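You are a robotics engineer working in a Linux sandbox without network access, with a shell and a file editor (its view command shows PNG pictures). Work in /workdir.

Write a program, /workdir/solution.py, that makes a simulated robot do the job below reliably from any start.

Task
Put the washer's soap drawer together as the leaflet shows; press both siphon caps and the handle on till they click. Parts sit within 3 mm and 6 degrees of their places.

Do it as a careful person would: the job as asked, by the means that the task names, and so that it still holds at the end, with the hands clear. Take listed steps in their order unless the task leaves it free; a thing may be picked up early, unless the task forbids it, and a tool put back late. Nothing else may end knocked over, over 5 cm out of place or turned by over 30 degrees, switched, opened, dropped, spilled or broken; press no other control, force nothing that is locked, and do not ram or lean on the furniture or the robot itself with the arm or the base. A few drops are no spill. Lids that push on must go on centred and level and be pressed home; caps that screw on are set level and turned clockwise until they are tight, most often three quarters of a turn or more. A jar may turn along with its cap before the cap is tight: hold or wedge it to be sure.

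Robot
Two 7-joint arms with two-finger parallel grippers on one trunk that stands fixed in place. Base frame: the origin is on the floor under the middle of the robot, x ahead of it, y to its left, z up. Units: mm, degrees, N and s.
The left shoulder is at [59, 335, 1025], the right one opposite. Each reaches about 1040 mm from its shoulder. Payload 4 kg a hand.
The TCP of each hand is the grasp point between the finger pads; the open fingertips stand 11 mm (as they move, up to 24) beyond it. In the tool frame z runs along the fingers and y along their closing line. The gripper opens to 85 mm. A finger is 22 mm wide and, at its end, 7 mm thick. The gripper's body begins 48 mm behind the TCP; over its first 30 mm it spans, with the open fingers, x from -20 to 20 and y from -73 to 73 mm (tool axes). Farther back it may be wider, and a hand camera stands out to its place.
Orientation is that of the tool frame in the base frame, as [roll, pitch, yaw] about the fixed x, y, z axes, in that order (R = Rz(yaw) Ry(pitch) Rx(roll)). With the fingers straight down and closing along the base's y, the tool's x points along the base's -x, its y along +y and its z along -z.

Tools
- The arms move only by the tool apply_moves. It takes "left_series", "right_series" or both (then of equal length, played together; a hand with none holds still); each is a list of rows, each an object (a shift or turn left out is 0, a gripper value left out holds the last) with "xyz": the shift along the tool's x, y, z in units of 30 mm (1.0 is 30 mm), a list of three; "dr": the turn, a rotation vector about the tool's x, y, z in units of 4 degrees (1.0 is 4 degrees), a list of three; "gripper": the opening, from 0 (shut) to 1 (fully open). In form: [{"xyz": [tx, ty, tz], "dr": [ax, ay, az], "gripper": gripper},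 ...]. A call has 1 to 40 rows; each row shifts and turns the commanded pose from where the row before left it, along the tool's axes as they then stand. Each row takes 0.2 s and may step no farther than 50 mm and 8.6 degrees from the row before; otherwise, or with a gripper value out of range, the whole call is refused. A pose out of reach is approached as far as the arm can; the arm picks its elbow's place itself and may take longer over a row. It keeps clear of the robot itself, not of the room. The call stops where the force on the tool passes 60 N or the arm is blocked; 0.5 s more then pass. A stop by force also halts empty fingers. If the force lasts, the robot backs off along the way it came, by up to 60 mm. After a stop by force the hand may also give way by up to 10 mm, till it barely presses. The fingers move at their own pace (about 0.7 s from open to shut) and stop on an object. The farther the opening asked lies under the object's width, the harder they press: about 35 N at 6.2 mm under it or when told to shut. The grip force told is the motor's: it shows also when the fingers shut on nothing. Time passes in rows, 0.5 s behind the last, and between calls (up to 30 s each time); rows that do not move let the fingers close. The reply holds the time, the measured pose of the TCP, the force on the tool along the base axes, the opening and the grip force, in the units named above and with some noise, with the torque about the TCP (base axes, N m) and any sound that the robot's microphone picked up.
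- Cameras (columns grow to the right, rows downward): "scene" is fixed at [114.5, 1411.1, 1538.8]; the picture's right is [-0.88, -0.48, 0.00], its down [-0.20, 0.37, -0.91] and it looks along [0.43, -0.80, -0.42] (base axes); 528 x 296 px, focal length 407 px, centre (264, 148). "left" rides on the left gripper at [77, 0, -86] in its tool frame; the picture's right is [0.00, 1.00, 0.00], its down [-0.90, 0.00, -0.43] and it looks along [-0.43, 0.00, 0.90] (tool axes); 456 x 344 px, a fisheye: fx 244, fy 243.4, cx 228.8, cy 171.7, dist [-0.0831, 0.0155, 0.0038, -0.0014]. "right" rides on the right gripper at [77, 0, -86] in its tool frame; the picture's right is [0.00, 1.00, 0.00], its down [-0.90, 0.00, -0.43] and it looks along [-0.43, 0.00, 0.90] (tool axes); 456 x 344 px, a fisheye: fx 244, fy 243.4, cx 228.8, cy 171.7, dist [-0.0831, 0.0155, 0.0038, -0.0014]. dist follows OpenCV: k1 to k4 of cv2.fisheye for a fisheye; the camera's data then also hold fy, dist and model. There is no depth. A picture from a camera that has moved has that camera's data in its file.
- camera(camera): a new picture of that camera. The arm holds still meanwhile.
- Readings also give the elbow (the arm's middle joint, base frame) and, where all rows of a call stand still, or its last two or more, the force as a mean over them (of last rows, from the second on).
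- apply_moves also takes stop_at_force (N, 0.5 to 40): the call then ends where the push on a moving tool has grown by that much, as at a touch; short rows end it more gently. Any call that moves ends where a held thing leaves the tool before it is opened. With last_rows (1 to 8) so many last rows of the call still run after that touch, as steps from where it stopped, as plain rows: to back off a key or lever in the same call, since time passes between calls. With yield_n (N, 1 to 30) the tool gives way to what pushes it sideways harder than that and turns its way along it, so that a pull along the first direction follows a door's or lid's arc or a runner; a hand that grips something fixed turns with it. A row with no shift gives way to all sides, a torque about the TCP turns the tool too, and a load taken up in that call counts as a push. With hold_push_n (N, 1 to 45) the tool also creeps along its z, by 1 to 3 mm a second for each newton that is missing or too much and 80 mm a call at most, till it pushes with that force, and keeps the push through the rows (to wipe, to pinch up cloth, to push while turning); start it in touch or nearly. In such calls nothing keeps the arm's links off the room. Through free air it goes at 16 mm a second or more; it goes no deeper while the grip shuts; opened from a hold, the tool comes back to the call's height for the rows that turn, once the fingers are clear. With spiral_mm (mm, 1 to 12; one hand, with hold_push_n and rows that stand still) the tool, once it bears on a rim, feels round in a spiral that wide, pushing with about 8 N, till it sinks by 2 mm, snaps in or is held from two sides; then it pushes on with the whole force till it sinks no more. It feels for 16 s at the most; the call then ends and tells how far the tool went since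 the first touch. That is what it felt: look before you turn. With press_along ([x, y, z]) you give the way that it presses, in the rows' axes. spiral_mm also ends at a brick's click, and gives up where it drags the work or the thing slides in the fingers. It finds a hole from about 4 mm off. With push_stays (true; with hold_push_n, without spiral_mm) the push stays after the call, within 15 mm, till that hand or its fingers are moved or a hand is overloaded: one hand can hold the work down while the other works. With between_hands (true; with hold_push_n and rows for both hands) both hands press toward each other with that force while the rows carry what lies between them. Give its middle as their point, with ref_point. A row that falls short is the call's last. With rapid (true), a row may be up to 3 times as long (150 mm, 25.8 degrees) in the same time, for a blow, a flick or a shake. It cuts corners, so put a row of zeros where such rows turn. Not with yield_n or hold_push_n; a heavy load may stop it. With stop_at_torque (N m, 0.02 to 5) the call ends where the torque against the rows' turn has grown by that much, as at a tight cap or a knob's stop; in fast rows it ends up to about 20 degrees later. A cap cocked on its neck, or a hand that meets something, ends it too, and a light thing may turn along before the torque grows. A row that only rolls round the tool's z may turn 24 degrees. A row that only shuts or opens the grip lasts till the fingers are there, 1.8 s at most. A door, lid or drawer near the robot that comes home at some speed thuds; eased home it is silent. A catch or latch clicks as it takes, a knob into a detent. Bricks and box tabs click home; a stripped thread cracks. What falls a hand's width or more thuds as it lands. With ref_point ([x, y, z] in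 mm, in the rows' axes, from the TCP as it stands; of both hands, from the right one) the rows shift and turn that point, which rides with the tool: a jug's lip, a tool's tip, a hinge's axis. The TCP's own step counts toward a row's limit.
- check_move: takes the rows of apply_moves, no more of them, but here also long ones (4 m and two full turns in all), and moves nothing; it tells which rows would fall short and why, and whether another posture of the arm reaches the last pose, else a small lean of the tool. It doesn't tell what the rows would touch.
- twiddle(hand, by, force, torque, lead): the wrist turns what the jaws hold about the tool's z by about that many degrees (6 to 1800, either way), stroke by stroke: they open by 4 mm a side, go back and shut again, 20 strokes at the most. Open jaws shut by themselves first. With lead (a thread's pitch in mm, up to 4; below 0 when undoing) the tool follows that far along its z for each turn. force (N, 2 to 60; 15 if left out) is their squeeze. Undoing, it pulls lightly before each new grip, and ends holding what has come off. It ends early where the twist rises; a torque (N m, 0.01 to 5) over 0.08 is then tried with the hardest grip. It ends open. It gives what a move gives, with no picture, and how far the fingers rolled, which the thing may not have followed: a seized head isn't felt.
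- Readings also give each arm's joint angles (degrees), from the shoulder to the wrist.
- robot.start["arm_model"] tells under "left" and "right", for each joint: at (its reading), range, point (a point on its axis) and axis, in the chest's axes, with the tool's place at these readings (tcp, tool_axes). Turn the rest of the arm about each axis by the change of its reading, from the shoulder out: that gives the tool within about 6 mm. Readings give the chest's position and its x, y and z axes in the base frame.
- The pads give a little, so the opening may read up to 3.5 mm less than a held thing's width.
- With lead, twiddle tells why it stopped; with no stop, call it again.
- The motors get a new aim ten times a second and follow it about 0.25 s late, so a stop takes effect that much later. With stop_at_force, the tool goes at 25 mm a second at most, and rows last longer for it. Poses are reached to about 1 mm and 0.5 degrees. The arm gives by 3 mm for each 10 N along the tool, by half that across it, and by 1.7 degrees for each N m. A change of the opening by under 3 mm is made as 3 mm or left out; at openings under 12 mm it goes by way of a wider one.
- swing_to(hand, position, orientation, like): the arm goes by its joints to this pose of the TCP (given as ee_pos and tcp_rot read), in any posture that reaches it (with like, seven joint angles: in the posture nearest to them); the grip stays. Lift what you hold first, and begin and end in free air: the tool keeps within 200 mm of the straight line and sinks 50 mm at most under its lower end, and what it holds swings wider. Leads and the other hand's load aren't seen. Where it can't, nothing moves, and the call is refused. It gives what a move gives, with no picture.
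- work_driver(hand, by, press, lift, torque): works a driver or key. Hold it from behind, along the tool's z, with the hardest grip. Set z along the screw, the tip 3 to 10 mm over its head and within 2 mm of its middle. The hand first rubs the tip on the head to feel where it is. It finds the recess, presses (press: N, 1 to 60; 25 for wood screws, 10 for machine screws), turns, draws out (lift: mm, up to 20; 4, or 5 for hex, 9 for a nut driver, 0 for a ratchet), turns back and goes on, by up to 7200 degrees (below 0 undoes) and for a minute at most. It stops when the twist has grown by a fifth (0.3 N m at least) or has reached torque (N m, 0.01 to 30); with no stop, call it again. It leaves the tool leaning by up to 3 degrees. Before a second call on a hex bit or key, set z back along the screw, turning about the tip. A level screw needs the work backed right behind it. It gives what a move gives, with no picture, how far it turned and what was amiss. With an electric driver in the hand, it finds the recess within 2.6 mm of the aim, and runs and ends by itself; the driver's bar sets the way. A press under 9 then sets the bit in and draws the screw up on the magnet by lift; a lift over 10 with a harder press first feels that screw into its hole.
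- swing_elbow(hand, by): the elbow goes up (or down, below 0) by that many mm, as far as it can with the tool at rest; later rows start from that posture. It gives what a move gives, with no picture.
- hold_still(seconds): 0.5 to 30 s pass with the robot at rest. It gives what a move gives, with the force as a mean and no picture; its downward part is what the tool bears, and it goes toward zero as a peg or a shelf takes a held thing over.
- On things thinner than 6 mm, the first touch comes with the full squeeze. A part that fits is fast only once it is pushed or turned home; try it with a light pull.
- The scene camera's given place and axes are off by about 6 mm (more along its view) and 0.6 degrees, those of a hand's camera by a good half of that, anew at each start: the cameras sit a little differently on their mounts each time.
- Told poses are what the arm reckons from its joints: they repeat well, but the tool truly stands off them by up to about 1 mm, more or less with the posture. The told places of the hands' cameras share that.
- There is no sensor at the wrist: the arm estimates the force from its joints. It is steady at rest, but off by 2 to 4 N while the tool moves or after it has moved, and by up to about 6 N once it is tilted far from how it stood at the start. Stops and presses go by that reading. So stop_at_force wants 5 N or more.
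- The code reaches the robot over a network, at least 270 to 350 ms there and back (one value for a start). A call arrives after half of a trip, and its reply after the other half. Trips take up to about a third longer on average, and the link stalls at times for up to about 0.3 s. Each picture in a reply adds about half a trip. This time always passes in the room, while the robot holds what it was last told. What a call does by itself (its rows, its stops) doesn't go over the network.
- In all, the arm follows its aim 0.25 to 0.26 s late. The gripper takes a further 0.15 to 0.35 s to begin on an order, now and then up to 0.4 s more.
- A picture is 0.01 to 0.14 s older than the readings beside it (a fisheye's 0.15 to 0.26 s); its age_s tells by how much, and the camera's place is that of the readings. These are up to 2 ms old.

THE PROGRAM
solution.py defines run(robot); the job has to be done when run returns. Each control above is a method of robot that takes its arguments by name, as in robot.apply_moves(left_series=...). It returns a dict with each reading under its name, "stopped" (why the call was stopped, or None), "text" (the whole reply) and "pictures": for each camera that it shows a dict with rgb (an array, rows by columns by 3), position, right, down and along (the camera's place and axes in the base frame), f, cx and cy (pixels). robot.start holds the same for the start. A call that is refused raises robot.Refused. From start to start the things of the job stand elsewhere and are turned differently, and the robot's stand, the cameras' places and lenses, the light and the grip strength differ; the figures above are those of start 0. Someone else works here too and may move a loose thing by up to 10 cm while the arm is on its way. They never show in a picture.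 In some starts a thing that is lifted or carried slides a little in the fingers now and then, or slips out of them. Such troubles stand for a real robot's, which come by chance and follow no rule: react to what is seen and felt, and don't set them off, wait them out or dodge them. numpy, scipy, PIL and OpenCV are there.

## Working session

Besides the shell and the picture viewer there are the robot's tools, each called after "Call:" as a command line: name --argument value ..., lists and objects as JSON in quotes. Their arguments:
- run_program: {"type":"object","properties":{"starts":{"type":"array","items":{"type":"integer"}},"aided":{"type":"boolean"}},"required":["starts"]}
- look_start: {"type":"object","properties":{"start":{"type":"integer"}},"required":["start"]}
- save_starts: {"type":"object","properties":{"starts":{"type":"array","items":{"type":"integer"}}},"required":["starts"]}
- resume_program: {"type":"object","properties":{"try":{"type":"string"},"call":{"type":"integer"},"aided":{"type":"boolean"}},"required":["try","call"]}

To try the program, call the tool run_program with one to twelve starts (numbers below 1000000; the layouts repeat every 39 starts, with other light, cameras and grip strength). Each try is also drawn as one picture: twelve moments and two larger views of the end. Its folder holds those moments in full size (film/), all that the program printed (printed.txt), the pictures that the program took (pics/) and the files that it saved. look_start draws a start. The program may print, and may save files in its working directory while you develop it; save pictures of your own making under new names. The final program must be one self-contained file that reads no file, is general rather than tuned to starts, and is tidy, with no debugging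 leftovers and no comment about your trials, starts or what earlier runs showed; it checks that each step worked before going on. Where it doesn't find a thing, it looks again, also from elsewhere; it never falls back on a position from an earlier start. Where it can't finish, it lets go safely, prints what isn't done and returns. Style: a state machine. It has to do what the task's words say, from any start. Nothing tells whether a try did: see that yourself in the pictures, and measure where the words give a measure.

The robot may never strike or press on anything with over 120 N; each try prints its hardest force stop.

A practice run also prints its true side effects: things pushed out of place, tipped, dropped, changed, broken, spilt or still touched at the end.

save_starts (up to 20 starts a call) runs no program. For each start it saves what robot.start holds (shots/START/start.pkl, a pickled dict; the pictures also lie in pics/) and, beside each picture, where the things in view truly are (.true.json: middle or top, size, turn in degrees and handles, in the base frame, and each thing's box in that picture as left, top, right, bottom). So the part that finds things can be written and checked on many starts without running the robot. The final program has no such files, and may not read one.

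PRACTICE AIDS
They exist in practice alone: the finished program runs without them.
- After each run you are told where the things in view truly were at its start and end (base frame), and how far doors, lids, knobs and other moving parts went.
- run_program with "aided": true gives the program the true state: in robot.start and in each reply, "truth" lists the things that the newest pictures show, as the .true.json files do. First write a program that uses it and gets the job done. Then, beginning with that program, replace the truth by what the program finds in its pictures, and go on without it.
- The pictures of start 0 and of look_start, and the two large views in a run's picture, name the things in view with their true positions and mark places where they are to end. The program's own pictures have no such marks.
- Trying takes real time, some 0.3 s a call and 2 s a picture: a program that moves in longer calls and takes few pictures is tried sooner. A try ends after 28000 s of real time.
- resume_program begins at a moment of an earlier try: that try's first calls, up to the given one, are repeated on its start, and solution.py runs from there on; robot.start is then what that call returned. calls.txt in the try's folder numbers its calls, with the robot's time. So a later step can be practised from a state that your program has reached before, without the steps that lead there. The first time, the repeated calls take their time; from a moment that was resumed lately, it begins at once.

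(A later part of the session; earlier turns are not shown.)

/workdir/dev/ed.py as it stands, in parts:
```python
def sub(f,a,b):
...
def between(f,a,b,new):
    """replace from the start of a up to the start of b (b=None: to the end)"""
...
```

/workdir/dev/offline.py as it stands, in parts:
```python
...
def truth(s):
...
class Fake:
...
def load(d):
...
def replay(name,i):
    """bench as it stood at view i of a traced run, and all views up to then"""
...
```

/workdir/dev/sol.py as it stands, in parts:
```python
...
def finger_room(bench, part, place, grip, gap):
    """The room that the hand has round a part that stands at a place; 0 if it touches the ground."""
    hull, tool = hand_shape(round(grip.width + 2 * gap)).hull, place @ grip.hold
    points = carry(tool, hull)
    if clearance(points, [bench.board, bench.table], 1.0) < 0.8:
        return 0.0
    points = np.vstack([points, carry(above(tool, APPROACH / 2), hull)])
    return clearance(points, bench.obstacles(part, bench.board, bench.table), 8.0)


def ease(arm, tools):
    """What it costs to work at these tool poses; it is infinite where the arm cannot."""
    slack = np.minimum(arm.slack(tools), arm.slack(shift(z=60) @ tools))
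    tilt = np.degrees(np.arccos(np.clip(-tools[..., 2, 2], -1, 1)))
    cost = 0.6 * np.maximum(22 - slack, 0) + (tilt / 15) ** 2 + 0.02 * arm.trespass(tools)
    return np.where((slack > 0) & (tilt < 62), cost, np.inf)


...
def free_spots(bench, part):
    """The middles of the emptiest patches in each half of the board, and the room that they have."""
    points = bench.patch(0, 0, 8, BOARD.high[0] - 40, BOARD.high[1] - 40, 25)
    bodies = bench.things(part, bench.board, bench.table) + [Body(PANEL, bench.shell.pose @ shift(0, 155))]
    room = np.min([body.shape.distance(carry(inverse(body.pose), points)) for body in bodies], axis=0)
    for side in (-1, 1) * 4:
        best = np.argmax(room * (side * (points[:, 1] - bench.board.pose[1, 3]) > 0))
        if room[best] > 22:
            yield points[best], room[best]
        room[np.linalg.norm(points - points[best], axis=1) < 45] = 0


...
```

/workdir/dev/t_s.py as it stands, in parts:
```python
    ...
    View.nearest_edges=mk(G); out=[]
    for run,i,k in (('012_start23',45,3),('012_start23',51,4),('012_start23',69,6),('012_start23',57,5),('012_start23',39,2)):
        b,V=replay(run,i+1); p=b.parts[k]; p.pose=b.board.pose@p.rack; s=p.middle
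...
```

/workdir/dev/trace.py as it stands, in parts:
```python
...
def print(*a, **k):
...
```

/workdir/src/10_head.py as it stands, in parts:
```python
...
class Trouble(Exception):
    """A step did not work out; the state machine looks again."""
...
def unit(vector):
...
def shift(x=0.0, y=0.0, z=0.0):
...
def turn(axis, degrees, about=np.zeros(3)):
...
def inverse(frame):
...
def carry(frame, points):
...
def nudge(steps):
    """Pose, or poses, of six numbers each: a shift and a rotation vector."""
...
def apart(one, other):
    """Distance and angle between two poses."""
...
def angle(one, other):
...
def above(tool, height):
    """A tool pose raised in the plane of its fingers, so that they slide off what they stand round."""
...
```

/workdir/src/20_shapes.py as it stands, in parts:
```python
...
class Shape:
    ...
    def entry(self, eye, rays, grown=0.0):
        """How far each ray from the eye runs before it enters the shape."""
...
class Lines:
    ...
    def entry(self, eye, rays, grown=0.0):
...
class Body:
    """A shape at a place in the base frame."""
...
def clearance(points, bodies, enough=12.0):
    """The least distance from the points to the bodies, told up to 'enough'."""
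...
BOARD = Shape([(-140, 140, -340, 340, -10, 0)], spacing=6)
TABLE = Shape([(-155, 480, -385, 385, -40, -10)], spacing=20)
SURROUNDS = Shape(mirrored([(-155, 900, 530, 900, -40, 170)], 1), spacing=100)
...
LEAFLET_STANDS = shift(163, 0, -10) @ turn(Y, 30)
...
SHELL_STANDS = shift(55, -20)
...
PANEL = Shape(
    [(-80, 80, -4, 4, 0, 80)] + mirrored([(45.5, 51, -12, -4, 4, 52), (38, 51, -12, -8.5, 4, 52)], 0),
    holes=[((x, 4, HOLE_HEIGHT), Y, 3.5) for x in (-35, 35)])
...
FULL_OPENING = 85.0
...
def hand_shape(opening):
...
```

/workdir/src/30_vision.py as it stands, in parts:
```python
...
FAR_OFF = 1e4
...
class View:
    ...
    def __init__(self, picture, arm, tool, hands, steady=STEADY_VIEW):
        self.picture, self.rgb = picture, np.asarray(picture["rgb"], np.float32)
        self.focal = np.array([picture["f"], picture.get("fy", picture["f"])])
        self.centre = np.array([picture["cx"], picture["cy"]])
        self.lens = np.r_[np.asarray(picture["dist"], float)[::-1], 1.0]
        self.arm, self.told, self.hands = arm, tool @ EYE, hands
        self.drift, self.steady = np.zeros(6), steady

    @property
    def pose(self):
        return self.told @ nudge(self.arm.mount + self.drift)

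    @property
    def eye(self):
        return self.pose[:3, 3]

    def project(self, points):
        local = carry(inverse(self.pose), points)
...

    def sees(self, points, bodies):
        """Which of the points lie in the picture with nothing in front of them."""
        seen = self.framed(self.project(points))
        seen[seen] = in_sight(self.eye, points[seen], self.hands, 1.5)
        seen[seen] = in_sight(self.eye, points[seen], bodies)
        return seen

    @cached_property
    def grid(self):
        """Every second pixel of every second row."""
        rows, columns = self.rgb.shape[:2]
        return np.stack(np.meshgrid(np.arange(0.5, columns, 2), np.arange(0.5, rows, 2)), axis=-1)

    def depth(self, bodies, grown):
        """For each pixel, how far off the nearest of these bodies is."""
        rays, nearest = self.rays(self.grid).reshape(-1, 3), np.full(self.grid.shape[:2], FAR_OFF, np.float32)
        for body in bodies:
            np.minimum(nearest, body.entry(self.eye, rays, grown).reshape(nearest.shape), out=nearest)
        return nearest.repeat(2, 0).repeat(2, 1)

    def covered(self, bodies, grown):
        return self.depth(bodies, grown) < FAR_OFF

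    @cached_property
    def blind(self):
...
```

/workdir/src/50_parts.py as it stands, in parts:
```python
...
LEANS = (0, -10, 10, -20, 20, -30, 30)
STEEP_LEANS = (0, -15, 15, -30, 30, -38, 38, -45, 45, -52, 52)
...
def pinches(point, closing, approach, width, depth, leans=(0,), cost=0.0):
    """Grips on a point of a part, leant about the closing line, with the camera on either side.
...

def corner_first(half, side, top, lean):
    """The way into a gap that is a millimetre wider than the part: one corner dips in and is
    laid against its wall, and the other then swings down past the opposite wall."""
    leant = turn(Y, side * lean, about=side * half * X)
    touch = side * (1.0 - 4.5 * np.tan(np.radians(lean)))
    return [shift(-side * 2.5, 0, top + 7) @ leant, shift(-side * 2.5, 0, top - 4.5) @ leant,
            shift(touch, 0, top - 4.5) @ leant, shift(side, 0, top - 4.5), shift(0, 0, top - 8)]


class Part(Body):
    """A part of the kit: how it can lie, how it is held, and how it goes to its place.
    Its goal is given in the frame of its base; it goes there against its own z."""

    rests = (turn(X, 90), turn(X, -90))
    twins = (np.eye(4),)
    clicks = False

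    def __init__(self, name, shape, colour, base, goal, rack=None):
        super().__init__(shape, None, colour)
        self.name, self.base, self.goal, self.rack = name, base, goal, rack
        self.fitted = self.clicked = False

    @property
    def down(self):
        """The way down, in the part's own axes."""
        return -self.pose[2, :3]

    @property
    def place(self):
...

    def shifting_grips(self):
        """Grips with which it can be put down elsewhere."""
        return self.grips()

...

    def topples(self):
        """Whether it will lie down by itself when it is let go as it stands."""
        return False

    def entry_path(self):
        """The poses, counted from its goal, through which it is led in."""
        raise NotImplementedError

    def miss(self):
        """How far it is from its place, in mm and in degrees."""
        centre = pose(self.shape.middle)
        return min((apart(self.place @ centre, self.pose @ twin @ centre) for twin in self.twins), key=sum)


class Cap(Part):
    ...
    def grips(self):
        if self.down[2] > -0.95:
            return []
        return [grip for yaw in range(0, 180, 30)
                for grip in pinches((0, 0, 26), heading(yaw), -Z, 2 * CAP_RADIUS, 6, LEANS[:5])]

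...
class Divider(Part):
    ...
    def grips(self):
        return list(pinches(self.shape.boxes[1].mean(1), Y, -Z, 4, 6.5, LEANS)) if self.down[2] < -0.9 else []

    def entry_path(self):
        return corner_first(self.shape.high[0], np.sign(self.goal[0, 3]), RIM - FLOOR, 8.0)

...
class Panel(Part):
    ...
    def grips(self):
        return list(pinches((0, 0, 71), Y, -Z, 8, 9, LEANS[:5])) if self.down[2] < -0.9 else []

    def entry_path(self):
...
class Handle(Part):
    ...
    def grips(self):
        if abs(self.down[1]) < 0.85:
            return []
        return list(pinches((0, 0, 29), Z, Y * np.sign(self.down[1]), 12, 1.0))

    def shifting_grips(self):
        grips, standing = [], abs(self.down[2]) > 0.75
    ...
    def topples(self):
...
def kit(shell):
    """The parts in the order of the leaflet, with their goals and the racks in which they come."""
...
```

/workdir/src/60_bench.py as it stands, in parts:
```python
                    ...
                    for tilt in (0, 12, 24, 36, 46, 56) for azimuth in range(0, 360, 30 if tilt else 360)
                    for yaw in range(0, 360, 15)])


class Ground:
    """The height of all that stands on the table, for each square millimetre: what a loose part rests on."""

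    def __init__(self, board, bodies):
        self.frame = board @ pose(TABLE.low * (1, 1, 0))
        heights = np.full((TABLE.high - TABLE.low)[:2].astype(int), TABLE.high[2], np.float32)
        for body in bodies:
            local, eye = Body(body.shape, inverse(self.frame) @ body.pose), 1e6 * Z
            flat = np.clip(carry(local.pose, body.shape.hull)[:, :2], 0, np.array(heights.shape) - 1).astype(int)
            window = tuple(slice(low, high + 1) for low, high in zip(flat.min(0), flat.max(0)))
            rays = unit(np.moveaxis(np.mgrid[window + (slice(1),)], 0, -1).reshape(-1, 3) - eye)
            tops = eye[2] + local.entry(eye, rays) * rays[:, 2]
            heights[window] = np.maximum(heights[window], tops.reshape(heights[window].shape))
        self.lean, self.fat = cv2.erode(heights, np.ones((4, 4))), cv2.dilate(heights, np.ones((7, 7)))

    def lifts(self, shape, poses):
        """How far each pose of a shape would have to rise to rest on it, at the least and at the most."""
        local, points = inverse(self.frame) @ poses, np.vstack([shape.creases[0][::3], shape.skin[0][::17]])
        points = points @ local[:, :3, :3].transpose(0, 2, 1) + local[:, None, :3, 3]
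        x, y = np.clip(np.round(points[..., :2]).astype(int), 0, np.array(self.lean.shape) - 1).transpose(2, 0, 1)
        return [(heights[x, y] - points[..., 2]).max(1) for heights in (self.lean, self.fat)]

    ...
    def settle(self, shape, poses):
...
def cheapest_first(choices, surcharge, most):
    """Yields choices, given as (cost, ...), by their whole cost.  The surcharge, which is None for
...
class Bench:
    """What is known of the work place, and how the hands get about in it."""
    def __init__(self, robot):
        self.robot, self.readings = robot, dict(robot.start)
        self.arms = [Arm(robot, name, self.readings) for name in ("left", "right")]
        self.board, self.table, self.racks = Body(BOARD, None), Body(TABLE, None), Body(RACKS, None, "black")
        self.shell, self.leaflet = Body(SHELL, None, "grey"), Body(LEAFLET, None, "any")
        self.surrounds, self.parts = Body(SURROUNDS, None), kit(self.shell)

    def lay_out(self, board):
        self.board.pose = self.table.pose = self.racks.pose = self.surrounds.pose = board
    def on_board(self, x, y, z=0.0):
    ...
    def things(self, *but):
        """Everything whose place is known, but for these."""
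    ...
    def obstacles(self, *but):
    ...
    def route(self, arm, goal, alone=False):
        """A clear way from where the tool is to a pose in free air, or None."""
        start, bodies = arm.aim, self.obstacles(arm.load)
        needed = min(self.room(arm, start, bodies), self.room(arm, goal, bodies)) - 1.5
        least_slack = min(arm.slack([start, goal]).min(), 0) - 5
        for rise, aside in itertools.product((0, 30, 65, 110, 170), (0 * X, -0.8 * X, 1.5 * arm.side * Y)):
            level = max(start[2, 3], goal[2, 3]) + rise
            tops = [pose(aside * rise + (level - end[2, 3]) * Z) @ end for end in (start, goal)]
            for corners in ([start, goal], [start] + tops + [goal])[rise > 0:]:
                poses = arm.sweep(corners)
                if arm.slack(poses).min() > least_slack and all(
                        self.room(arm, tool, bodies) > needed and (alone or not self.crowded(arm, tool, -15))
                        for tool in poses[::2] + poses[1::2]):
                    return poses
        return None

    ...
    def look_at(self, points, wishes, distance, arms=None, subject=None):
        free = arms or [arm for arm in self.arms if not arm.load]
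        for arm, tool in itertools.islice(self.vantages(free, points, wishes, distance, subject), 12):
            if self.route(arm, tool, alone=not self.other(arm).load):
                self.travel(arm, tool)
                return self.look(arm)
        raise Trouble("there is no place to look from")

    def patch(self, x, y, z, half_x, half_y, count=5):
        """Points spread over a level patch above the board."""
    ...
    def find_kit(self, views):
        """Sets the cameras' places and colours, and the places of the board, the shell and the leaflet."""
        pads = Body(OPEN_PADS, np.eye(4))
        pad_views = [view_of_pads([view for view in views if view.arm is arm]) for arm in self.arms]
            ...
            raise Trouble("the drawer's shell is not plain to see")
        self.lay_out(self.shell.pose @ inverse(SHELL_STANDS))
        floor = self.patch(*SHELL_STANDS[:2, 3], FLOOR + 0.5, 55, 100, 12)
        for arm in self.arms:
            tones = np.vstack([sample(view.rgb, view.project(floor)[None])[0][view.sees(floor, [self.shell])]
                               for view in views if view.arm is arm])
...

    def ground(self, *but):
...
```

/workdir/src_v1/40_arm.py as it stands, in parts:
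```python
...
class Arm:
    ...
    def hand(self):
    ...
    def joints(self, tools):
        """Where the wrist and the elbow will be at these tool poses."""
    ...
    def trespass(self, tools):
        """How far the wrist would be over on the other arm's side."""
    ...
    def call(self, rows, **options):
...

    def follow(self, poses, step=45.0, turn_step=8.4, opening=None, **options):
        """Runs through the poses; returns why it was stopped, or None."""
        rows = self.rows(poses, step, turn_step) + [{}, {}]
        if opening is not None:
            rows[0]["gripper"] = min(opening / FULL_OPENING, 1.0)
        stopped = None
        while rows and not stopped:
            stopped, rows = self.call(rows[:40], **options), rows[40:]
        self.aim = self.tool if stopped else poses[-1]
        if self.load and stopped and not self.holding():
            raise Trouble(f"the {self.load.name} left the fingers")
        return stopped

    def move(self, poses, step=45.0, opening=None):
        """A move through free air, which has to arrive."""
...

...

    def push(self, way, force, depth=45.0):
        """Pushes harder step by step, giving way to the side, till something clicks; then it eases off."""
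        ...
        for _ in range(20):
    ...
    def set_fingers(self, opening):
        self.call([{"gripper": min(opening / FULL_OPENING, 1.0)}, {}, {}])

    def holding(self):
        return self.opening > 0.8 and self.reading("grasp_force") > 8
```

```bash
cd /workdir/dev; python3 - <<'E'
from ed import *
# caches
between('30_vision.py','    def depth(self, bodies, grown):','    def covered','''    def depth(self, bodies, grown):
        """For each pixel, how far off the nearest of these bodies is."""
        nearest = np.full(self.grid.shape[:2], FAR_OFF, np.float32)
        for body in bodies:
            key = body.shape, body.pose.tobytes(), grown
            if key not in self.casts:
                self.casts[key] = body.entry(self.eye, self.rays(self.grid).reshape(-1, 3), grown).astype(np.float32)
            nearest = np.minimum(nearest, self.casts[key].reshape(nearest.shape))
        return nearest.repeat(2, 0).repeat(2, 1)

''')
sub('30_vision.py','self.drift, self.steady = np.zeros(6), steady','self.drift, self.steady, self.casts = np.zeros(6), steady, {}')
sub('30_vision.py','''    @cached_property
    def blind(self):''','''    @property
    def blind(self):''')
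sub('60_bench.py','''        self.lay_out(self.shell.pose @ inverse(SHELL_STANDS))
''','''        self.lay_out(self.shell.pose @ inverse(SHELL_STANDS))
        for view in views:
            view.casts.clear()
''')
between('60_bench.py','class Ground:','        self.lean, self.fat','''@lru_cache(maxsize=60)
def tops(shape, place):
    """The squares of the ground's map that a shape at a place (as bytes) stands over, and its height there."""
    body, eye = Body(shape, np.frombuffer(place).reshape(4, 4)), 1e6 * Z
    flat = np.clip(carry(body.pose, shape.hull)[:, :2], 0, GROUND_SIZE - 1).astype(int)
    window = tuple(slice(low, high + 1) for low, high in zip(flat.min(0), flat.max(0)))
    rays = unit(np.moveaxis(np.mgrid[window + (slice(1),)], 0, -1) - eye)[:, :, 0]
    return window, eye[2] + body.entry(eye, rays.reshape(-1, 3)).reshape(rays.shape[:2]) * rays[..., 2]


class Ground:
    """The height of all that stands on the table, for each square millimetre: what a loose part rests on."""

    def __init__(self, board, bodies):
        self.frame = board @ pose(TABLE.low * (1, 1, 0))
        heights = np.full(GROUND_SIZE, TABLE.high[2], np.float32)
        for body in bodies:
            window, top = tops(body.shape, (inverse(self.frame) @ body.pose).tobytes())
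            heights[window] = np.maximum(heights[window], top)
''')
sub('60_bench.py','np.array(self.lean.shape) - 1','GROUND_SIZE - 1')
sub('60_bench.py','''                    for yaw in range(0, 360, 15)])
''','''                    for yaw in range(0, 360, 15)])
GROUND_SIZE = (TABLE.high - TABLE.low)[:2].astype(int)
''')
sub('60_bench.py','''            tops = [pose(aside * rise + (level - end[2, 3]) * Z) @ end for end in (start, goal)]
            for corners in ([start, goal], [start] + tops + [goal])[rise > 0:]:''','''            raised = [pose(aside * rise + (level - end[2, 3]) * Z) @ end for end in (start, goal)]
            for corners in ([start, goal], [start] + raised + [goal])[rise > 0:]:''')
sub('60_bench.py','''self.surrounds, self.parts = Body(SURROUNDS, None), kit(self.shell)
''','''self.surrounds, self.parts = Body(SURROUNDS, None), kit(self.shell)
        self.unrest, self.random = 0, np.random.default_rng(0)
''')
sub('60_bench.py','''        free = arms or [arm for arm in self.arms if not arm.load]
''','''        """A picture of the points; after setbacks it is taken from another side."""
        free = arms or [arm for arm in self.arms if not arm.load]
        wishes = carry(turn(Z, min(self.unrest, 3) * self.random.uniform(-15, 15)), wishes)
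''')
# arm
between('40_arm.py','    def move(self, poses','    def push','''    def move(self, poses, step=45.0, within=2.5):
        """A move through free air, which has to arrive; what is left over is taken out once."""
        stopped = self.follow(poses, step)
        distance, degrees = apart(self.tool, poses[-1])
        if not stopped and within < max(distance, 2 * degrees) < 15:
            self.aim = self.tool
            stopped = self.follow(poses[-1:])
            distance, degrees = apart(self.tool, poses[-1])
        if stopped or distance > 4 or degrees > 2:
            self.aim = self.tool
            raise Trouble(f"the {self.name} hand did not get to its place ({stopped or 'out of reach'})")

    def trim(self, target):
        self.move([target], within=0.9)

''')
sub('40_arm.py','''    def follow(self, poses, step=45.0, turn_step=8.4, opening=None, **options):
        """Runs through the poses; returns why it was stopped, or None."""
        rows = self.rows(poses, step, turn_step) + [{}, {}]
        if opening is not None:
            rows[0]["gripper"] = min(opening / FULL_OPENING, 1.0)
        stopped = None
''','''    def follow(self, poses, step=45.0, turn_step=8.4, **options):
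        """Runs through the poses; returns why it was stopped, or None."""
        rows, stopped = self.rows(poses, step, turn_step) + [{}, {}], None
''')
sub('40_arm.py','''        if self.load and stopped and not self.holding():
''','''        if self.load and not self.holding():
''')
sub('40_arm.py','''        self.call([{"gripper": min(opening / FULL_OPENING, 1.0)}, {}, {}])
''','''        self.call([{"gripper": min(opening / FULL_OPENING, 1.0)}, {}, {}])

    def open_round(self, width, gap):
        self.set_fingers(max(width + 2 * gap, 13))

    def grasp(self, part, width):
        self.set_fingers(0)
        if not self.holding() or not -4.5 < self.opening - width < 2.5:
            raise Trouble(f"the fingers did not get hold of the {part.name}")
''')
# parts
between('50_parts.py','def corner_first','def corner_first'+'' if False else '    """The way into a gap','''def plate_grips(thickness, rims, spans):
    """Grips on a plate in the xz plane: on its faces at points of its rim (x, z, the way in),
    and from edge to edge (x, z, closing line, width)."""
    grips = [grip for x, z, inward in rims for grip in pinches((x, 0, z), Y, inward, thickness, 7, STEEP_LEANS[:5])]
    return grips + [grip for (x, z, closing, width), side, depth in itertools.product(spans, (-1, 1), (thickness / 2 - 0.5, 7))
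                    for grip in pinches((x, 0, z), closing, side * Y, width, depth, (0, -8, 8), 12 - depth)]


def corner_first(half, side, top, lean):
''')
between('50_parts.py','    def shifting_grips(self):\n        """Grips with which it can be put','    def topples','''    def loose_grips(self):
        """Grips with which it can be put down elsewhere or passed to the other hand."""
        raise NotImplementedError

    def set_downs(self):
        """Ways to put it down from which it is easier to take, each with what it costs."""
        return []

''')
sub('50_parts.py','''        if self.down[2] > -0.95:
            return []
''','')
sub('50_parts.py','''    def shifting_grips(self):
        if abs(self.down[2]) > 0.8:''','''    def loose_grips(self):
        if abs(self.down[2]) > 0.8:''')
sub('50_parts.py','''LEANS)) if self.down[2] < -0.9 else []

    def entry_path(self):
        return corner_first(self.shape.high[0], np.sign''','''LEANS))

    def loose_grips(self):
        half = self.shape.high[0]
        return plate_grips(4, [(0, 61, -Z), (half - 7, 24, -X), (7 - half, 24, X), (0, 7, Z), (18, 7, Z), (-18, 7, Z)],
                           [(0, 24, X, 2 * half), (0, 12, X, 2 * half), (0, 34, X, 2 * half), (0, 34, Z, 68),
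                            (25, 24, Z, 48), (-25, 24, Z, 48)])

    def entry_path(self):
        return corner_first(self.shape.high[0], np.sign''')
sub('50_parts.py','''    twins = (np.eye(4),)

    def entry_path(self):
        return corner_first(self.shape.high[0], -1''','''    twins = (np.eye(4),)

    def loose_grips(self):
        return plate_grips(4, [(-15, 63, -Z), (-15, 7, Z), (70, 7, Z)], [(x, 26, Z, 52) for x in (30, 45, -60, 70)])

    def entry_path(self):
        return corner_first(self.shape.high[0], -1''')
sub('50_parts.py','''    def entry_path(self):
        return [shift(z=14), shift(z=4)]''','''    def loose_grips(self):
        return self.grips() + [grip for x, side, depth in itertools.product((0, 20, -20), (-1, 1), (2, 6))
                               for grip in pinches((x, 0, 7.5), Y, side * Z, 70, depth, STEEP_LEANS[:7], 15 - depth)]

    def set_downs(self):
        return [(np.eye(4), 0.0)]

    def entry_path(self):
        return [shift(z=14), shift(z=4)]''')
sub('50_parts.py','''        return list(pinches((0, 0, 71), Y, -Z, 8, 9, LEANS[:5])) if self.down[2] < -0.9 else []
''','''        return [grip for x in (0, -20, 20) for grip in pinches((x, 0, 71), Y, -Z, 8, 9, LEANS[:5], abs(x))]

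    def loose_grips(self):
        return plate_grips(8, [(0, 71, -Z), (0, 9, Z), (71, 40, -X), (-71, 40, X)], [(x, 40, Z, 80) for x in (-25, 25, -45, 45)])
''')
sub('50_parts.py','''        if abs(self.down[1]) < 0.85:
            return []
        return list(pinches((0, 0, 29), Z, Y * np.sign(self.down[1]), 12, 1.0))

    def shifting_grips(self):''','''        return [grip for side in (-1, 1) for grip in pinches((0, 0, 29), Z, side * Y, 12, 1.0)]

    def loose_grips(self):''')
sub('50_parts.py','''    def miss(self):
        """How far''','''    def stations(self):
        """The shifts and turns, in the base frame, from its place to where it is held on the way in."""
        return self.place @ np.array([np.eye(4), shift(z=6) @ self.entry_path()[0]]) @ inverse(self.place)

    def in_place(self):
        distance, degrees = self.miss()
        return distance < 2.4 and degrees < 4.8

    def miss(self):
        """How far''')
E
cat > ../src/70_plans.py <<'E'
# ------------------------------------------------------------------ choosing a grip

Plan = namedtuple("Plan", "arm grip gap place final onward", defaults=[None])
FINGER_GAP, APPROACH, STAND_OFF = 5.0, 40.0, 55.0
ANY_WAY_UP = nudge(np.hstack([np.zeros((4000, 3)), Rotation.random(4000, random_state=3).as_rotvec(degrees=True)]))


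def open_hand(grip, gap):
    return hand_shape(round(min(grip.width + 2 * gap, FULL_OPENING)))


def finger_room(bench, part, place, grip, gap):
    """The room that the hand has round a part that stands at a place; 0 if it touches the ground."""
    hull, tool = open_hand(grip, gap).hull, place @ grip.hold
    points = carry(tool, hull)
    if abs(tool[2, 1]) > 0.85 or clearance(points, [bench.board, bench.table], 1.0) < 0.8:
        return 0.0
    points = np.vstack([points, carry(above(tool, APPROACH / 2), hull)])
    return clearance(points, bench.obstacles(part, bench.board, bench.table), 8.0)


def ease(arm, tools, stations=(np.eye(4), shift(z=60)), steepest=62):
    """What it costs to work at these tool poses; it is infinite where the arm cannot."""
    slack = np.min([arm.slack(station @ tools) for station in stations], axis=0)
    tilt = np.degrees(np.arccos(np.clip(-tools[..., 2, 2], -1, 1)))
    cost = 0.6 * np.maximum(22 - slack, 0) + (tilt / 15) ** 2 + 0.02 * arm.trespass(tools)
    return np.where((slack > 0) & (tilt < steepest), cost, np.inf)


class Planner:
    """Finds the shortest way for a part from where it lies to its place."""

    def __init__(self, bench, part):
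        self.bench, self.part = bench, part

    def room_here(self, grip):
        """The room that the hand has for a grip on the part, and the gap to leave on either side."""
        room = finger_room(self.bench, self.part, self.part.pose, grip, FINGER_GAP)
        if room > FINGER_GAP / 2:
            return room, FINGER_GAP
        return min(finger_room(self.bench, self.part, self.part.pose, grip, FINGER_GAP / 2), FINGER_GAP / 2), FINGER_GAP / 2

    def costs_here(self, arm, grips):
        whims = self.bench.random.uniform(0, 5 * self.bench.unrest, len(grips))
        return ease(arm, self.part.pose @ np.array([grip.hold for grip in grips])) + [grip.cost for grip in grips] + whims

    def pairings(self, grips, places, extras, final):
        """Plans that take the part to one of the places in one grip, the cheapest first."""
        room_here = lru_cache(None)(lambda g: self.room_here(grips[g]))
        room_there = lru_cache(None)(
            lambda p, g: finger_room(self.bench, self.part, places[p], grips[g], 0 if final else FINGER_GAP))

        def cramped(arm, p, g):
            if room_here(g)[0] > 1.2 and room_there(p, g) > 1.2:
                return 4 * (16 - room_here(g)[0] - room_there(p, g))
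            return None

        choices, stations = [], self.part.stations() if final else (np.eye(4), shift(z=60))
        for arm in self.bench.arms:
            costs = self.costs_here(arm, grips)
            for g in np.flatnonzero(np.isfinite(costs)):
                totals = costs[g] + extras + ease(arm, places @ grips[g].hold, stations)
                choices += [(totals[p], arm, p, g) for p in np.flatnonzero(np.isfinite(totals))]
        for arm, p, g in cheapest_first(choices, cramped, 1000):
            yield Plan(arm, grips[g], room_here(g)[1], places[p], final)

    def direct(self):
        places = self.part.place @ np.array(self.part.twins)
        return next(self.pairings(self.part.grips(), places, np.zeros(len(places)), True), None)

    def free_spots(self):
        """The middles of the emptiest patches in each half of the board, and the room that they have."""
        bench = self.bench
        points = bench.patch(0, 0, 8, BOARD.high[0] - 40, BOARD.high[1] - 40, 25)
        bodies = bench.things(self.part, bench.board, bench.table) + [Body(PANEL, bench.shell.pose @ shift(0, 155))]
        room = np.min([body.shape.distance(carry(inverse(body.pose), points)) for body in bodies], axis=0)
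        for side in (-1, 1) * 4:
            best = np.argmax(room * (side * (points[:, 1] - bench.board.pose[1, 3]) > 0))
            if room[best] > 22:
                yield points[best], room[best]
            room[np.linalg.norm(points - points[best], axis=1) < 45] = 0

    def shifts(self):
        """Plans that put the part down on a free patch of the board."""
        bench, part, choices = self.bench, self.part, []
        others = bench.things(part, bench.board, bench.table)
        for (spot, room), yaw, (rest, cost) in itertools.product(self.free_spots(), range(0, 360, 30), part.set_downs()):
            place = pose(spot) @ turn(Z, yaw) @ rest @ pose(-part.shape.middle)
            place[2, 3] += bench.board.pose[2, 3] - carry(place, part.shape.hull)[:, 2].min()
            if clearance(carry(place, part.shape.hull), others) > 10:
                choices.append((place, cost + 0.2 * max(60 - room, 0)))
        return self.pairings(part.loose_grips(), *map(np.array, zip(*choices)), False) if choices else iter(())

    def by_stops(self, stops):
        """The first move of a way with so many stops on the board."""
        part, start, tried = self.part, self.part.pose, set()
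        if not stops:
            return self.direct()
        for plan in self.shifts():
            if plan.place.tobytes() not in tried:
                tried.add(plan.place.tobytes())
                part.pose = plan.place
                onward = part.topples() or any(self.by_stops(fewer) for fewer in range(stops))
                part.pose = start
                if onward:
                    return plan
                if len(tried) > 4 * stops ** 3:
                    break
        return None

    def meeting(self, giver, first, taker, second):
        """Where in the air both hands can hold the part with these grips, or None."""
        bench, part, giving = self.bench, self.part, Body(open_hand(first, FINGER_GAP), first.hold)
        taking = open_hand(second, FINGER_GAP).hull
        if any(clearance(carry(second.hold @ shift(z=-back), taking), [giving], 31) < room
               for back, room in ((0, 5), (20, 5), (STAND_OFF, 20))):
            return None
        choices = []
        for (spot, room), height in itertools.product(itertools.islice(self.free_spots(), 4), (90, 140)):
            places = pose(spot + height * Z) @ ANY_WAY_UP @ pose(-part.shape.middle)
            tools = [places @ first.hold, places @ second.hold]
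            spread = giver.side * (giver.joints(tools[0])[0] - taker.joints(tools[1])[0])[:, 1]
            costs = (ease(giver, tools[0], steepest=95) + ease(taker, tools[1], steepest=95)
                     + 0.1 * (height - room - spread) + np.where(spread > 220, 0, np.inf))
            choices += [(costs[k], places[k]) for k in np.argsort(costs)[:12] if np.isfinite(costs[k])]
        points = np.vstack([part.shape.hull, carry(first.hold, giving.shape.hull), carry(second.hold, taking)])[::3]
        clear = (place for _, place in sorted(choices, key=lambda choice: choice[0])
                 if clearance(carry(place, points), bench.obstacles(part), 30) > 25)
        return next(clear, None)

    def hand_over(self):
        """A plan that picks the part up anyhow and passes it to the other hand."""
        bench, part, grips = self.bench, self.part, self.part.loose_grips()
        endings = sorted(((ease(arm, part.place @ twin @ grip.hold, part.stations()) + grip.cost,
                           Plan(arm, grip, FINGER_GAP, part.place @ twin, True))
                          for arm, twin, grip in itertools.product(bench.arms, part.twins, part.grips())),
                         key=lambda ending: ending[0])
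        endings = [plan for cost, plan in endings[:60]
                   if np.isfinite(cost) and finger_room(bench, part, plan.place, plan.grip, 0) > 1.2]
        choices = [(cost, arm, grip) for arm in bench.arms
                   for cost, grip in zip(self.costs_here(arm, grips), grips) if np.isfinite(cost)]

        def cramped(arm, grip):
            room = self.room_here(grip)[0]
            return 3 * (8 - room) if room > 1.2 else None

        for giver, grip in cheapest_first(choices, cramped, 24):
            for ending in [plan for plan in endings if plan.arm is not giver][:16]:
                place = self.meeting(giver, grip, ending.arm, ending.grip)
                if place is not None:
                    return Plan(giver, grip, self.room_here(grip)[1], place, False, ending)
        return None

    def best(self):
        return self.direct() or self.by_stops(1) or self.by_stops(2) or self.hand_over()


E
cat > t_syn.py <<'E'
"""synthetic planner test on true layouts"""
from offline import *
def bench_for(s):
    T=truth(s); b=Bench(Fake(pickle.load(open(f'/workdir/shots/{s}/start.pkl','rb'))))
    c=[t for t in T if 'board' in t['name']][0]['centre']; b.lay_out(shift(c[0],c[1],750)); b.shell.pose=b.board.pose@SHELL_STANDS
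    ly=[t for t in T if 'leaflet' in t['name']][0]['centre'][1]; b.leaflet.pose=b.board.pose@shift(y=ly-c[1])@LEAFLET_STANDS
    caps=[t for t in T if 'cap' in t['name']]
    for p in b.parts:
        if p.rack is not None: p.pose=b.board.pose@p.rack
        t=caps.pop(0) if isinstance(p,Cap) else [t for t in T if p.name in t['name']][0]
        p.t=t
        if isinstance(p,Cap): p.pose=pose(t['centre'])@turn(Z,t['yaw']+90)@turn(X,-90)@pose(-p.shape.middle)
        if isinstance(p,Cover): p.pose=pose(t['centre'])@turn(Z,t['yaw'])@pose(-p.shape.middle)
        if isinstance(p,Handle): p.pose=pose(t['centre'])@turn(Z,t['yaw'])@turn(X,-90)@pose(-p.shape.middle)
    return b
def show(b,p,n=4):
    out=[]
    for k in range(n):
        t0=time.time(); pl=Planner(b,p).best()
        if pl is None: out.append(f'NO PLAN {time.time()-t0:.0f}s'); break
        t=p.pose@pl.grip.hold; u=pl.place@pl.grip.hold
        out.append(f"{pl.arm.name[0]} w{pl.grip.width:.0f} t{angle(t[:3,2],-Z):.0f}/{angle(u[:3,2],-Z):.0f} s{pl.arm.slack([t,u]).min():.0f} r{finger_room(b,p,p.pose,pl.grip,pl.gap):.0f} {time.time()-t0:.0f}s"+(f" pass t{angle((pl.place@pl.onward.grip.hold)[:3,2],-Z):.0f}" if pl.onward else ''))
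        p.pose=pl.place
        if pl.final or p.topples() or pl.onward: break
    return ' > '.join(out)
if __name__=='__main__':
  for s in [int(a) for a in sys.argv[1:]]:
    b=bench_for(s); out=[]
    for p in b.parts:
        if isinstance(p,Cap): out.append(f"[{carry(inverse(b.board.pose),p.middle).round()[:2]} {p.t['yaw']}]")
        r=show(b,p)
        if isinstance(p,(Cap,Handle)) or 'NO' in r or '>' in r or 'pass' in r: out.append(p.name[-5:]+': '+r)
        p.pose=p.place
    print(s,' | '.join(out),flush=True)
E
export OMP_NUM_THREADS=1 OPENBLAS_NUM_THREADS=1; grep -h -A8 '"siphon cap"' ../shots/23/pics/000_right.true.json | head -0; python3 - <<'E'
from offline import *
b,V=replay('012_start23',14); p=b.parts[0]; print(p.pose[:3,2], [t for t in truth(23) if 'cap' in t['name']][0])
E
(python3 t_syn.py 1 4 13 17 0 2 > ../tmp/o1 2>&1 &  python3 t_syn.py 24 25 12 7 18 22 > ../tmp/o2 2>&1; wait); cat ../tmp/o1 ../tmp/o2
```

```text
[-0.7945307  -0.60675601  0.02383509] {'name': 'siphon cap', 'centre': [500.0, -194.0, 761.0], 'size': [22.0, 22.0, 38.0], 'yaw': -13.0, 'tilt': 90, 'foot_top_z': [750.0, 772.0], 'box': [261, 118, 287, 147]}
Traceback (most recent call last):
  File "/workdir/dev/t_syn.py", line 28, in <module>
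    b=bench_for(s); out=[]
  File "/workdir/dev/t_syn.py", line 6, in bench_for
    ly=[t for t in T if 'leaflet' in t['name']][0]['centre'][1]; b.leaflet.pose=b.board.pose@shift(y=ly-c[1])@LEAFLET_STANDS
       ~~~~~~~~~~~~~~~~~~~~~~~~~~~~~~~~~~~~~~~~^^^
IndexError: list index out of range
24 [[-62.  66.] 37.0] | n cap: l w22 t38/60 s3 r2 15s > r w22 t10/10 s25 r8 1s | [[ -74. -234.] 34.0] | n cap: l w22 t32/60 s14 r8 3s > r w22 t10/10 s27 r8 4s | andle: l w12 t0/0 s20 r7 0s
25 [[-60.  -2.] 21.0] | n cap: r w22 t12/12 s22 r8 16s > r w22 t30/60 s23 r8 2s > l w22 t10/10 s24 r8 1s | [[-111. -333.] -8.0] | n cap: l w22 t45/45 s7 r8 2s > l w22 t10/10 s22 r8 1s | andle: l w12 t10/10 s25 r8 1s > l w12 t0/0 s12 r8 0s
12 [[-48. 115.] -85.0] | n cap: l w22 t40/52 s21 r8 1s > l w22 t10/10 s19 r8 1s | [[ -51. -250.] -119.0] | n cap: l w22 t12/12 s21 r8 16s > l w22 t38/52 s17 r8 3s > r w22 t10/10 s22 r8 2s | andle: l w12 t10/10 s20 r8 4s > l w12 t0/0 s25 r8 0s
7 [[  21. -370.] -110.0] | n cap: r w22 t32/60 s16 r8 3s > l w22 t10/10 s27 r8 2s | [[ 113. -363.] -9.0] | n cap: r w22 t46/45 s10 r8 2s > l w22 t10/10 s31 r8 1s | andle: l w14 t0/0 s23 r8 2s > l w12 t0/0 s23 r8 0s
18 [[ -77. -262.] 131.0] | n cap: r w22 t32/60 s14 r5 6s > l w22 t10/10 s20 r8 1s | [[ 119. -328.] -30.0] | n cap: r w22 t15/15 s21 r8 13s > l w22 t32/60 s12 r8 3s > l w22 t0/0 s23 r8 3s | andle: l w12 t0/0 s10 r8 0s
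22 [[  75. -339.] -90.0] | n cap: r w22 t15/15 s23 r8 12s > r w22 t30/60 s19 r8 3s > l w22 t10/10 s21 r8 1s | [[ -28. -355.] -63.0] | n cap: r w22 t15/15 s23 r8 10s > l w22 t32/60 s10 r8 2s > l w22 t10/10 s21 r8 1s | andle: l w14 t10/10 s24 r8 2s > r w12 t0/0 s25 r8 0s
```

```bash
cd /workdir/dev; export OMP_NUM_THREADS=1 OPENBLAS_NUM_THREADS=1; sed -i "s/ly=\[t for t in T if 'leaflet' in t\['name'\]\]\[0\]\['centre'\]\[1\]/ly=([t['centre'][1] for t in T if 'leaflet' in t['name']]+[c[1]])[0]/" t_syn.py
cat > t_rand.py <<'E'
from t_syn import *
kind,n,seed=sys.argv[1],int(sys.argv[2]),int(sys.argv[3]); R=np.random.default_rng(seed)
for i in range(n):
    s=int(R.choice([1,4,7,9,12,13,18,20,22,23,24,25]))
    b=bench_for(s); k=dict(gap=1,cap=1,long=2,plate=3,flap=6,cover=7,panel=8,handle=9,inshell=5)[kind]; p=b.parts[k]
    for q in b.parts[:k]: q.pose=q.place
    g=b.ground(p)
    while True:
        x,y=(R.uniform(-85,-30),R.uniform(-130,100)) if kind=='gap' else (R.uniform(70,110),R.uniform(-100,60)) if kind=='inshell' else (R.uniform(-130,130),R.uniform(-330,330))
        yaw=R.uniform(0,360) if kind!='inshell' else R.choice([0,180]); rest=p.rests[R.integers(len(p.rests))] if kind not in('gap','cap') else p.rests[0]
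        if kind=='cover' and R.random()<.6: rest=turn(Y,180+R.choice([-25,18]))
        P=g.settle(p.shape,[pose(b.on_board(x,y))@turn(Z,yaw)@rest@pose(-p.shape.middle)])[0]
        h=carry(P,p.shape.hull)
        if h[:,2].min()<(755 if kind=='inshell' else 751) and clearance(h[h[:,2]>754.5] if kind=='inshell' else h,b.things(p,b.board,b.table))>0.2: break
    p.pose=P
    print(s,int(x),int(y),int(yaw),show(b,p),flush=True)
E
(python3 t_rand.py gap 14 1 > ../tmp/o1 2>&1 &  (python3 t_rand.py plate 6 1; python3 t_rand.py long 3 1;  python3 t_rand.py panel 3 1; python3 t_rand.py cover 4 1; python3 t_rand.py inshell 3 1) > ../tmp/o2 2>&1; wait); cat ../tmp/o1 ../tmp/o2
```

```text
13 -67 -32 297 l w22 t32/60 s12 r2 9s > r w22 t10/10 s25 r8 1s
18 -41 -60 163 r w38 t20/20 s16 r7 29s > l w22 t44/52 s15 r8 13s > l w22 t0/0 s23 r8 2s
25 -62 -83 94 r w22 t15/15 s30 r8 12s > l w22 t38/52 s23 r8 2s > l w22 t10/10 s24 r8 1s
4 -43 -65 174 r w38 t10/10 s15 r8 23s > l w22 t30/60 s1 r5 10s > r w22 t10/10 s25 r8 3s
4 -69 -93 349 r w38 t10/10 s23 r8 21s > l w22 t30/60 s1 r5 9s > r w22 t10/10 s25 r8 3s
25 -56 -103 224 NO PLAN 36s
13 -51 80 14 l w22 t46/45 s18 r8 5s > l w22 t10/10 s24 r8 1s
23 -55 -24 22 l w38 t0/0 s29 r4 26s > r w22 t53/38 s23 r8 3s > r w22 t10/10 s28 r8 3s
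13 -38 6 93 r w22 t32/60 s23 r5 7s > r w22 t10/10 s25 r8 1s
20 -38 -12 183 r w38 t10/10 s12 r8 19s > r w22 t32/60 s17 r8 3s > l w22 t10/10 s15 r8 1s
25 -74 -111 307 l w22 t44/52 s30 r3 7s > r w22 t10/10 s25 r8 1s
23 -37 71 169 r w38 t10/10 s23 r6 21s > l w22 t38/52 s23 r8 3s > l w22 t10/10 s30 r8 2s
20 -49 55 346 l w22 t50/45 s5 r4 10s > l w22 t0/0 s23 r8 2s
9 -61 5 8 r w38 t0/0 s29 r8 16s > l w22 t38/52 s17 r8 4s > r w22 t0/0 s41 r8 2s
13 -77 -156 270 l w63 t0/47 s30 r8 2s pass t44
9 -80 -276 307 r w63 t8/33 s24 r8 1s pass t51
22 -128 -156 151 l w63 t0/47 s21 r8 1s pass t44
20 -78 327 87 l w63 t8/28 s9 r5 1s pass t68
9 -110 -159 274 r w48 t8/60 s23 r8 1s pass t37
22 -101 -195 102 r w63 t8/40 s13 r8 1s pass t45
13 -118 -214 69 r w52 t8/34 s23 r8 1s pass t57
18 -124 -252 129 l w52 t0/56 s24 r8 0s pass t38
4 -120 -300 312 l w52 t8/45 s19 r8 0s pass t45
13 -77 -156 270 l w80 t0/46 s18 r8 1s pass t45
9 -113 214 59 l w80 t0/65 s22 r8 1s pass t26
12 -128 -156 151 l w80 t0/25 s23 r8 1s pass t67
13 117 -234 341 r w70 t18/93 s26 r8 2s pass t87
24 -88 310 185 l w70 t10/77 s24 r8 2s pass t91
13 -47 126 64 l w70 t10/84 s23 r6 2s pass t83
18 -31 148 235 l w70 t25/89 s17 r8 2s pass t91
13 89 -39 0 NO PLAN 4s
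20 89 -38 0 NO PLAN 4s
25 88 -25 180 NO PLAN 4s
```

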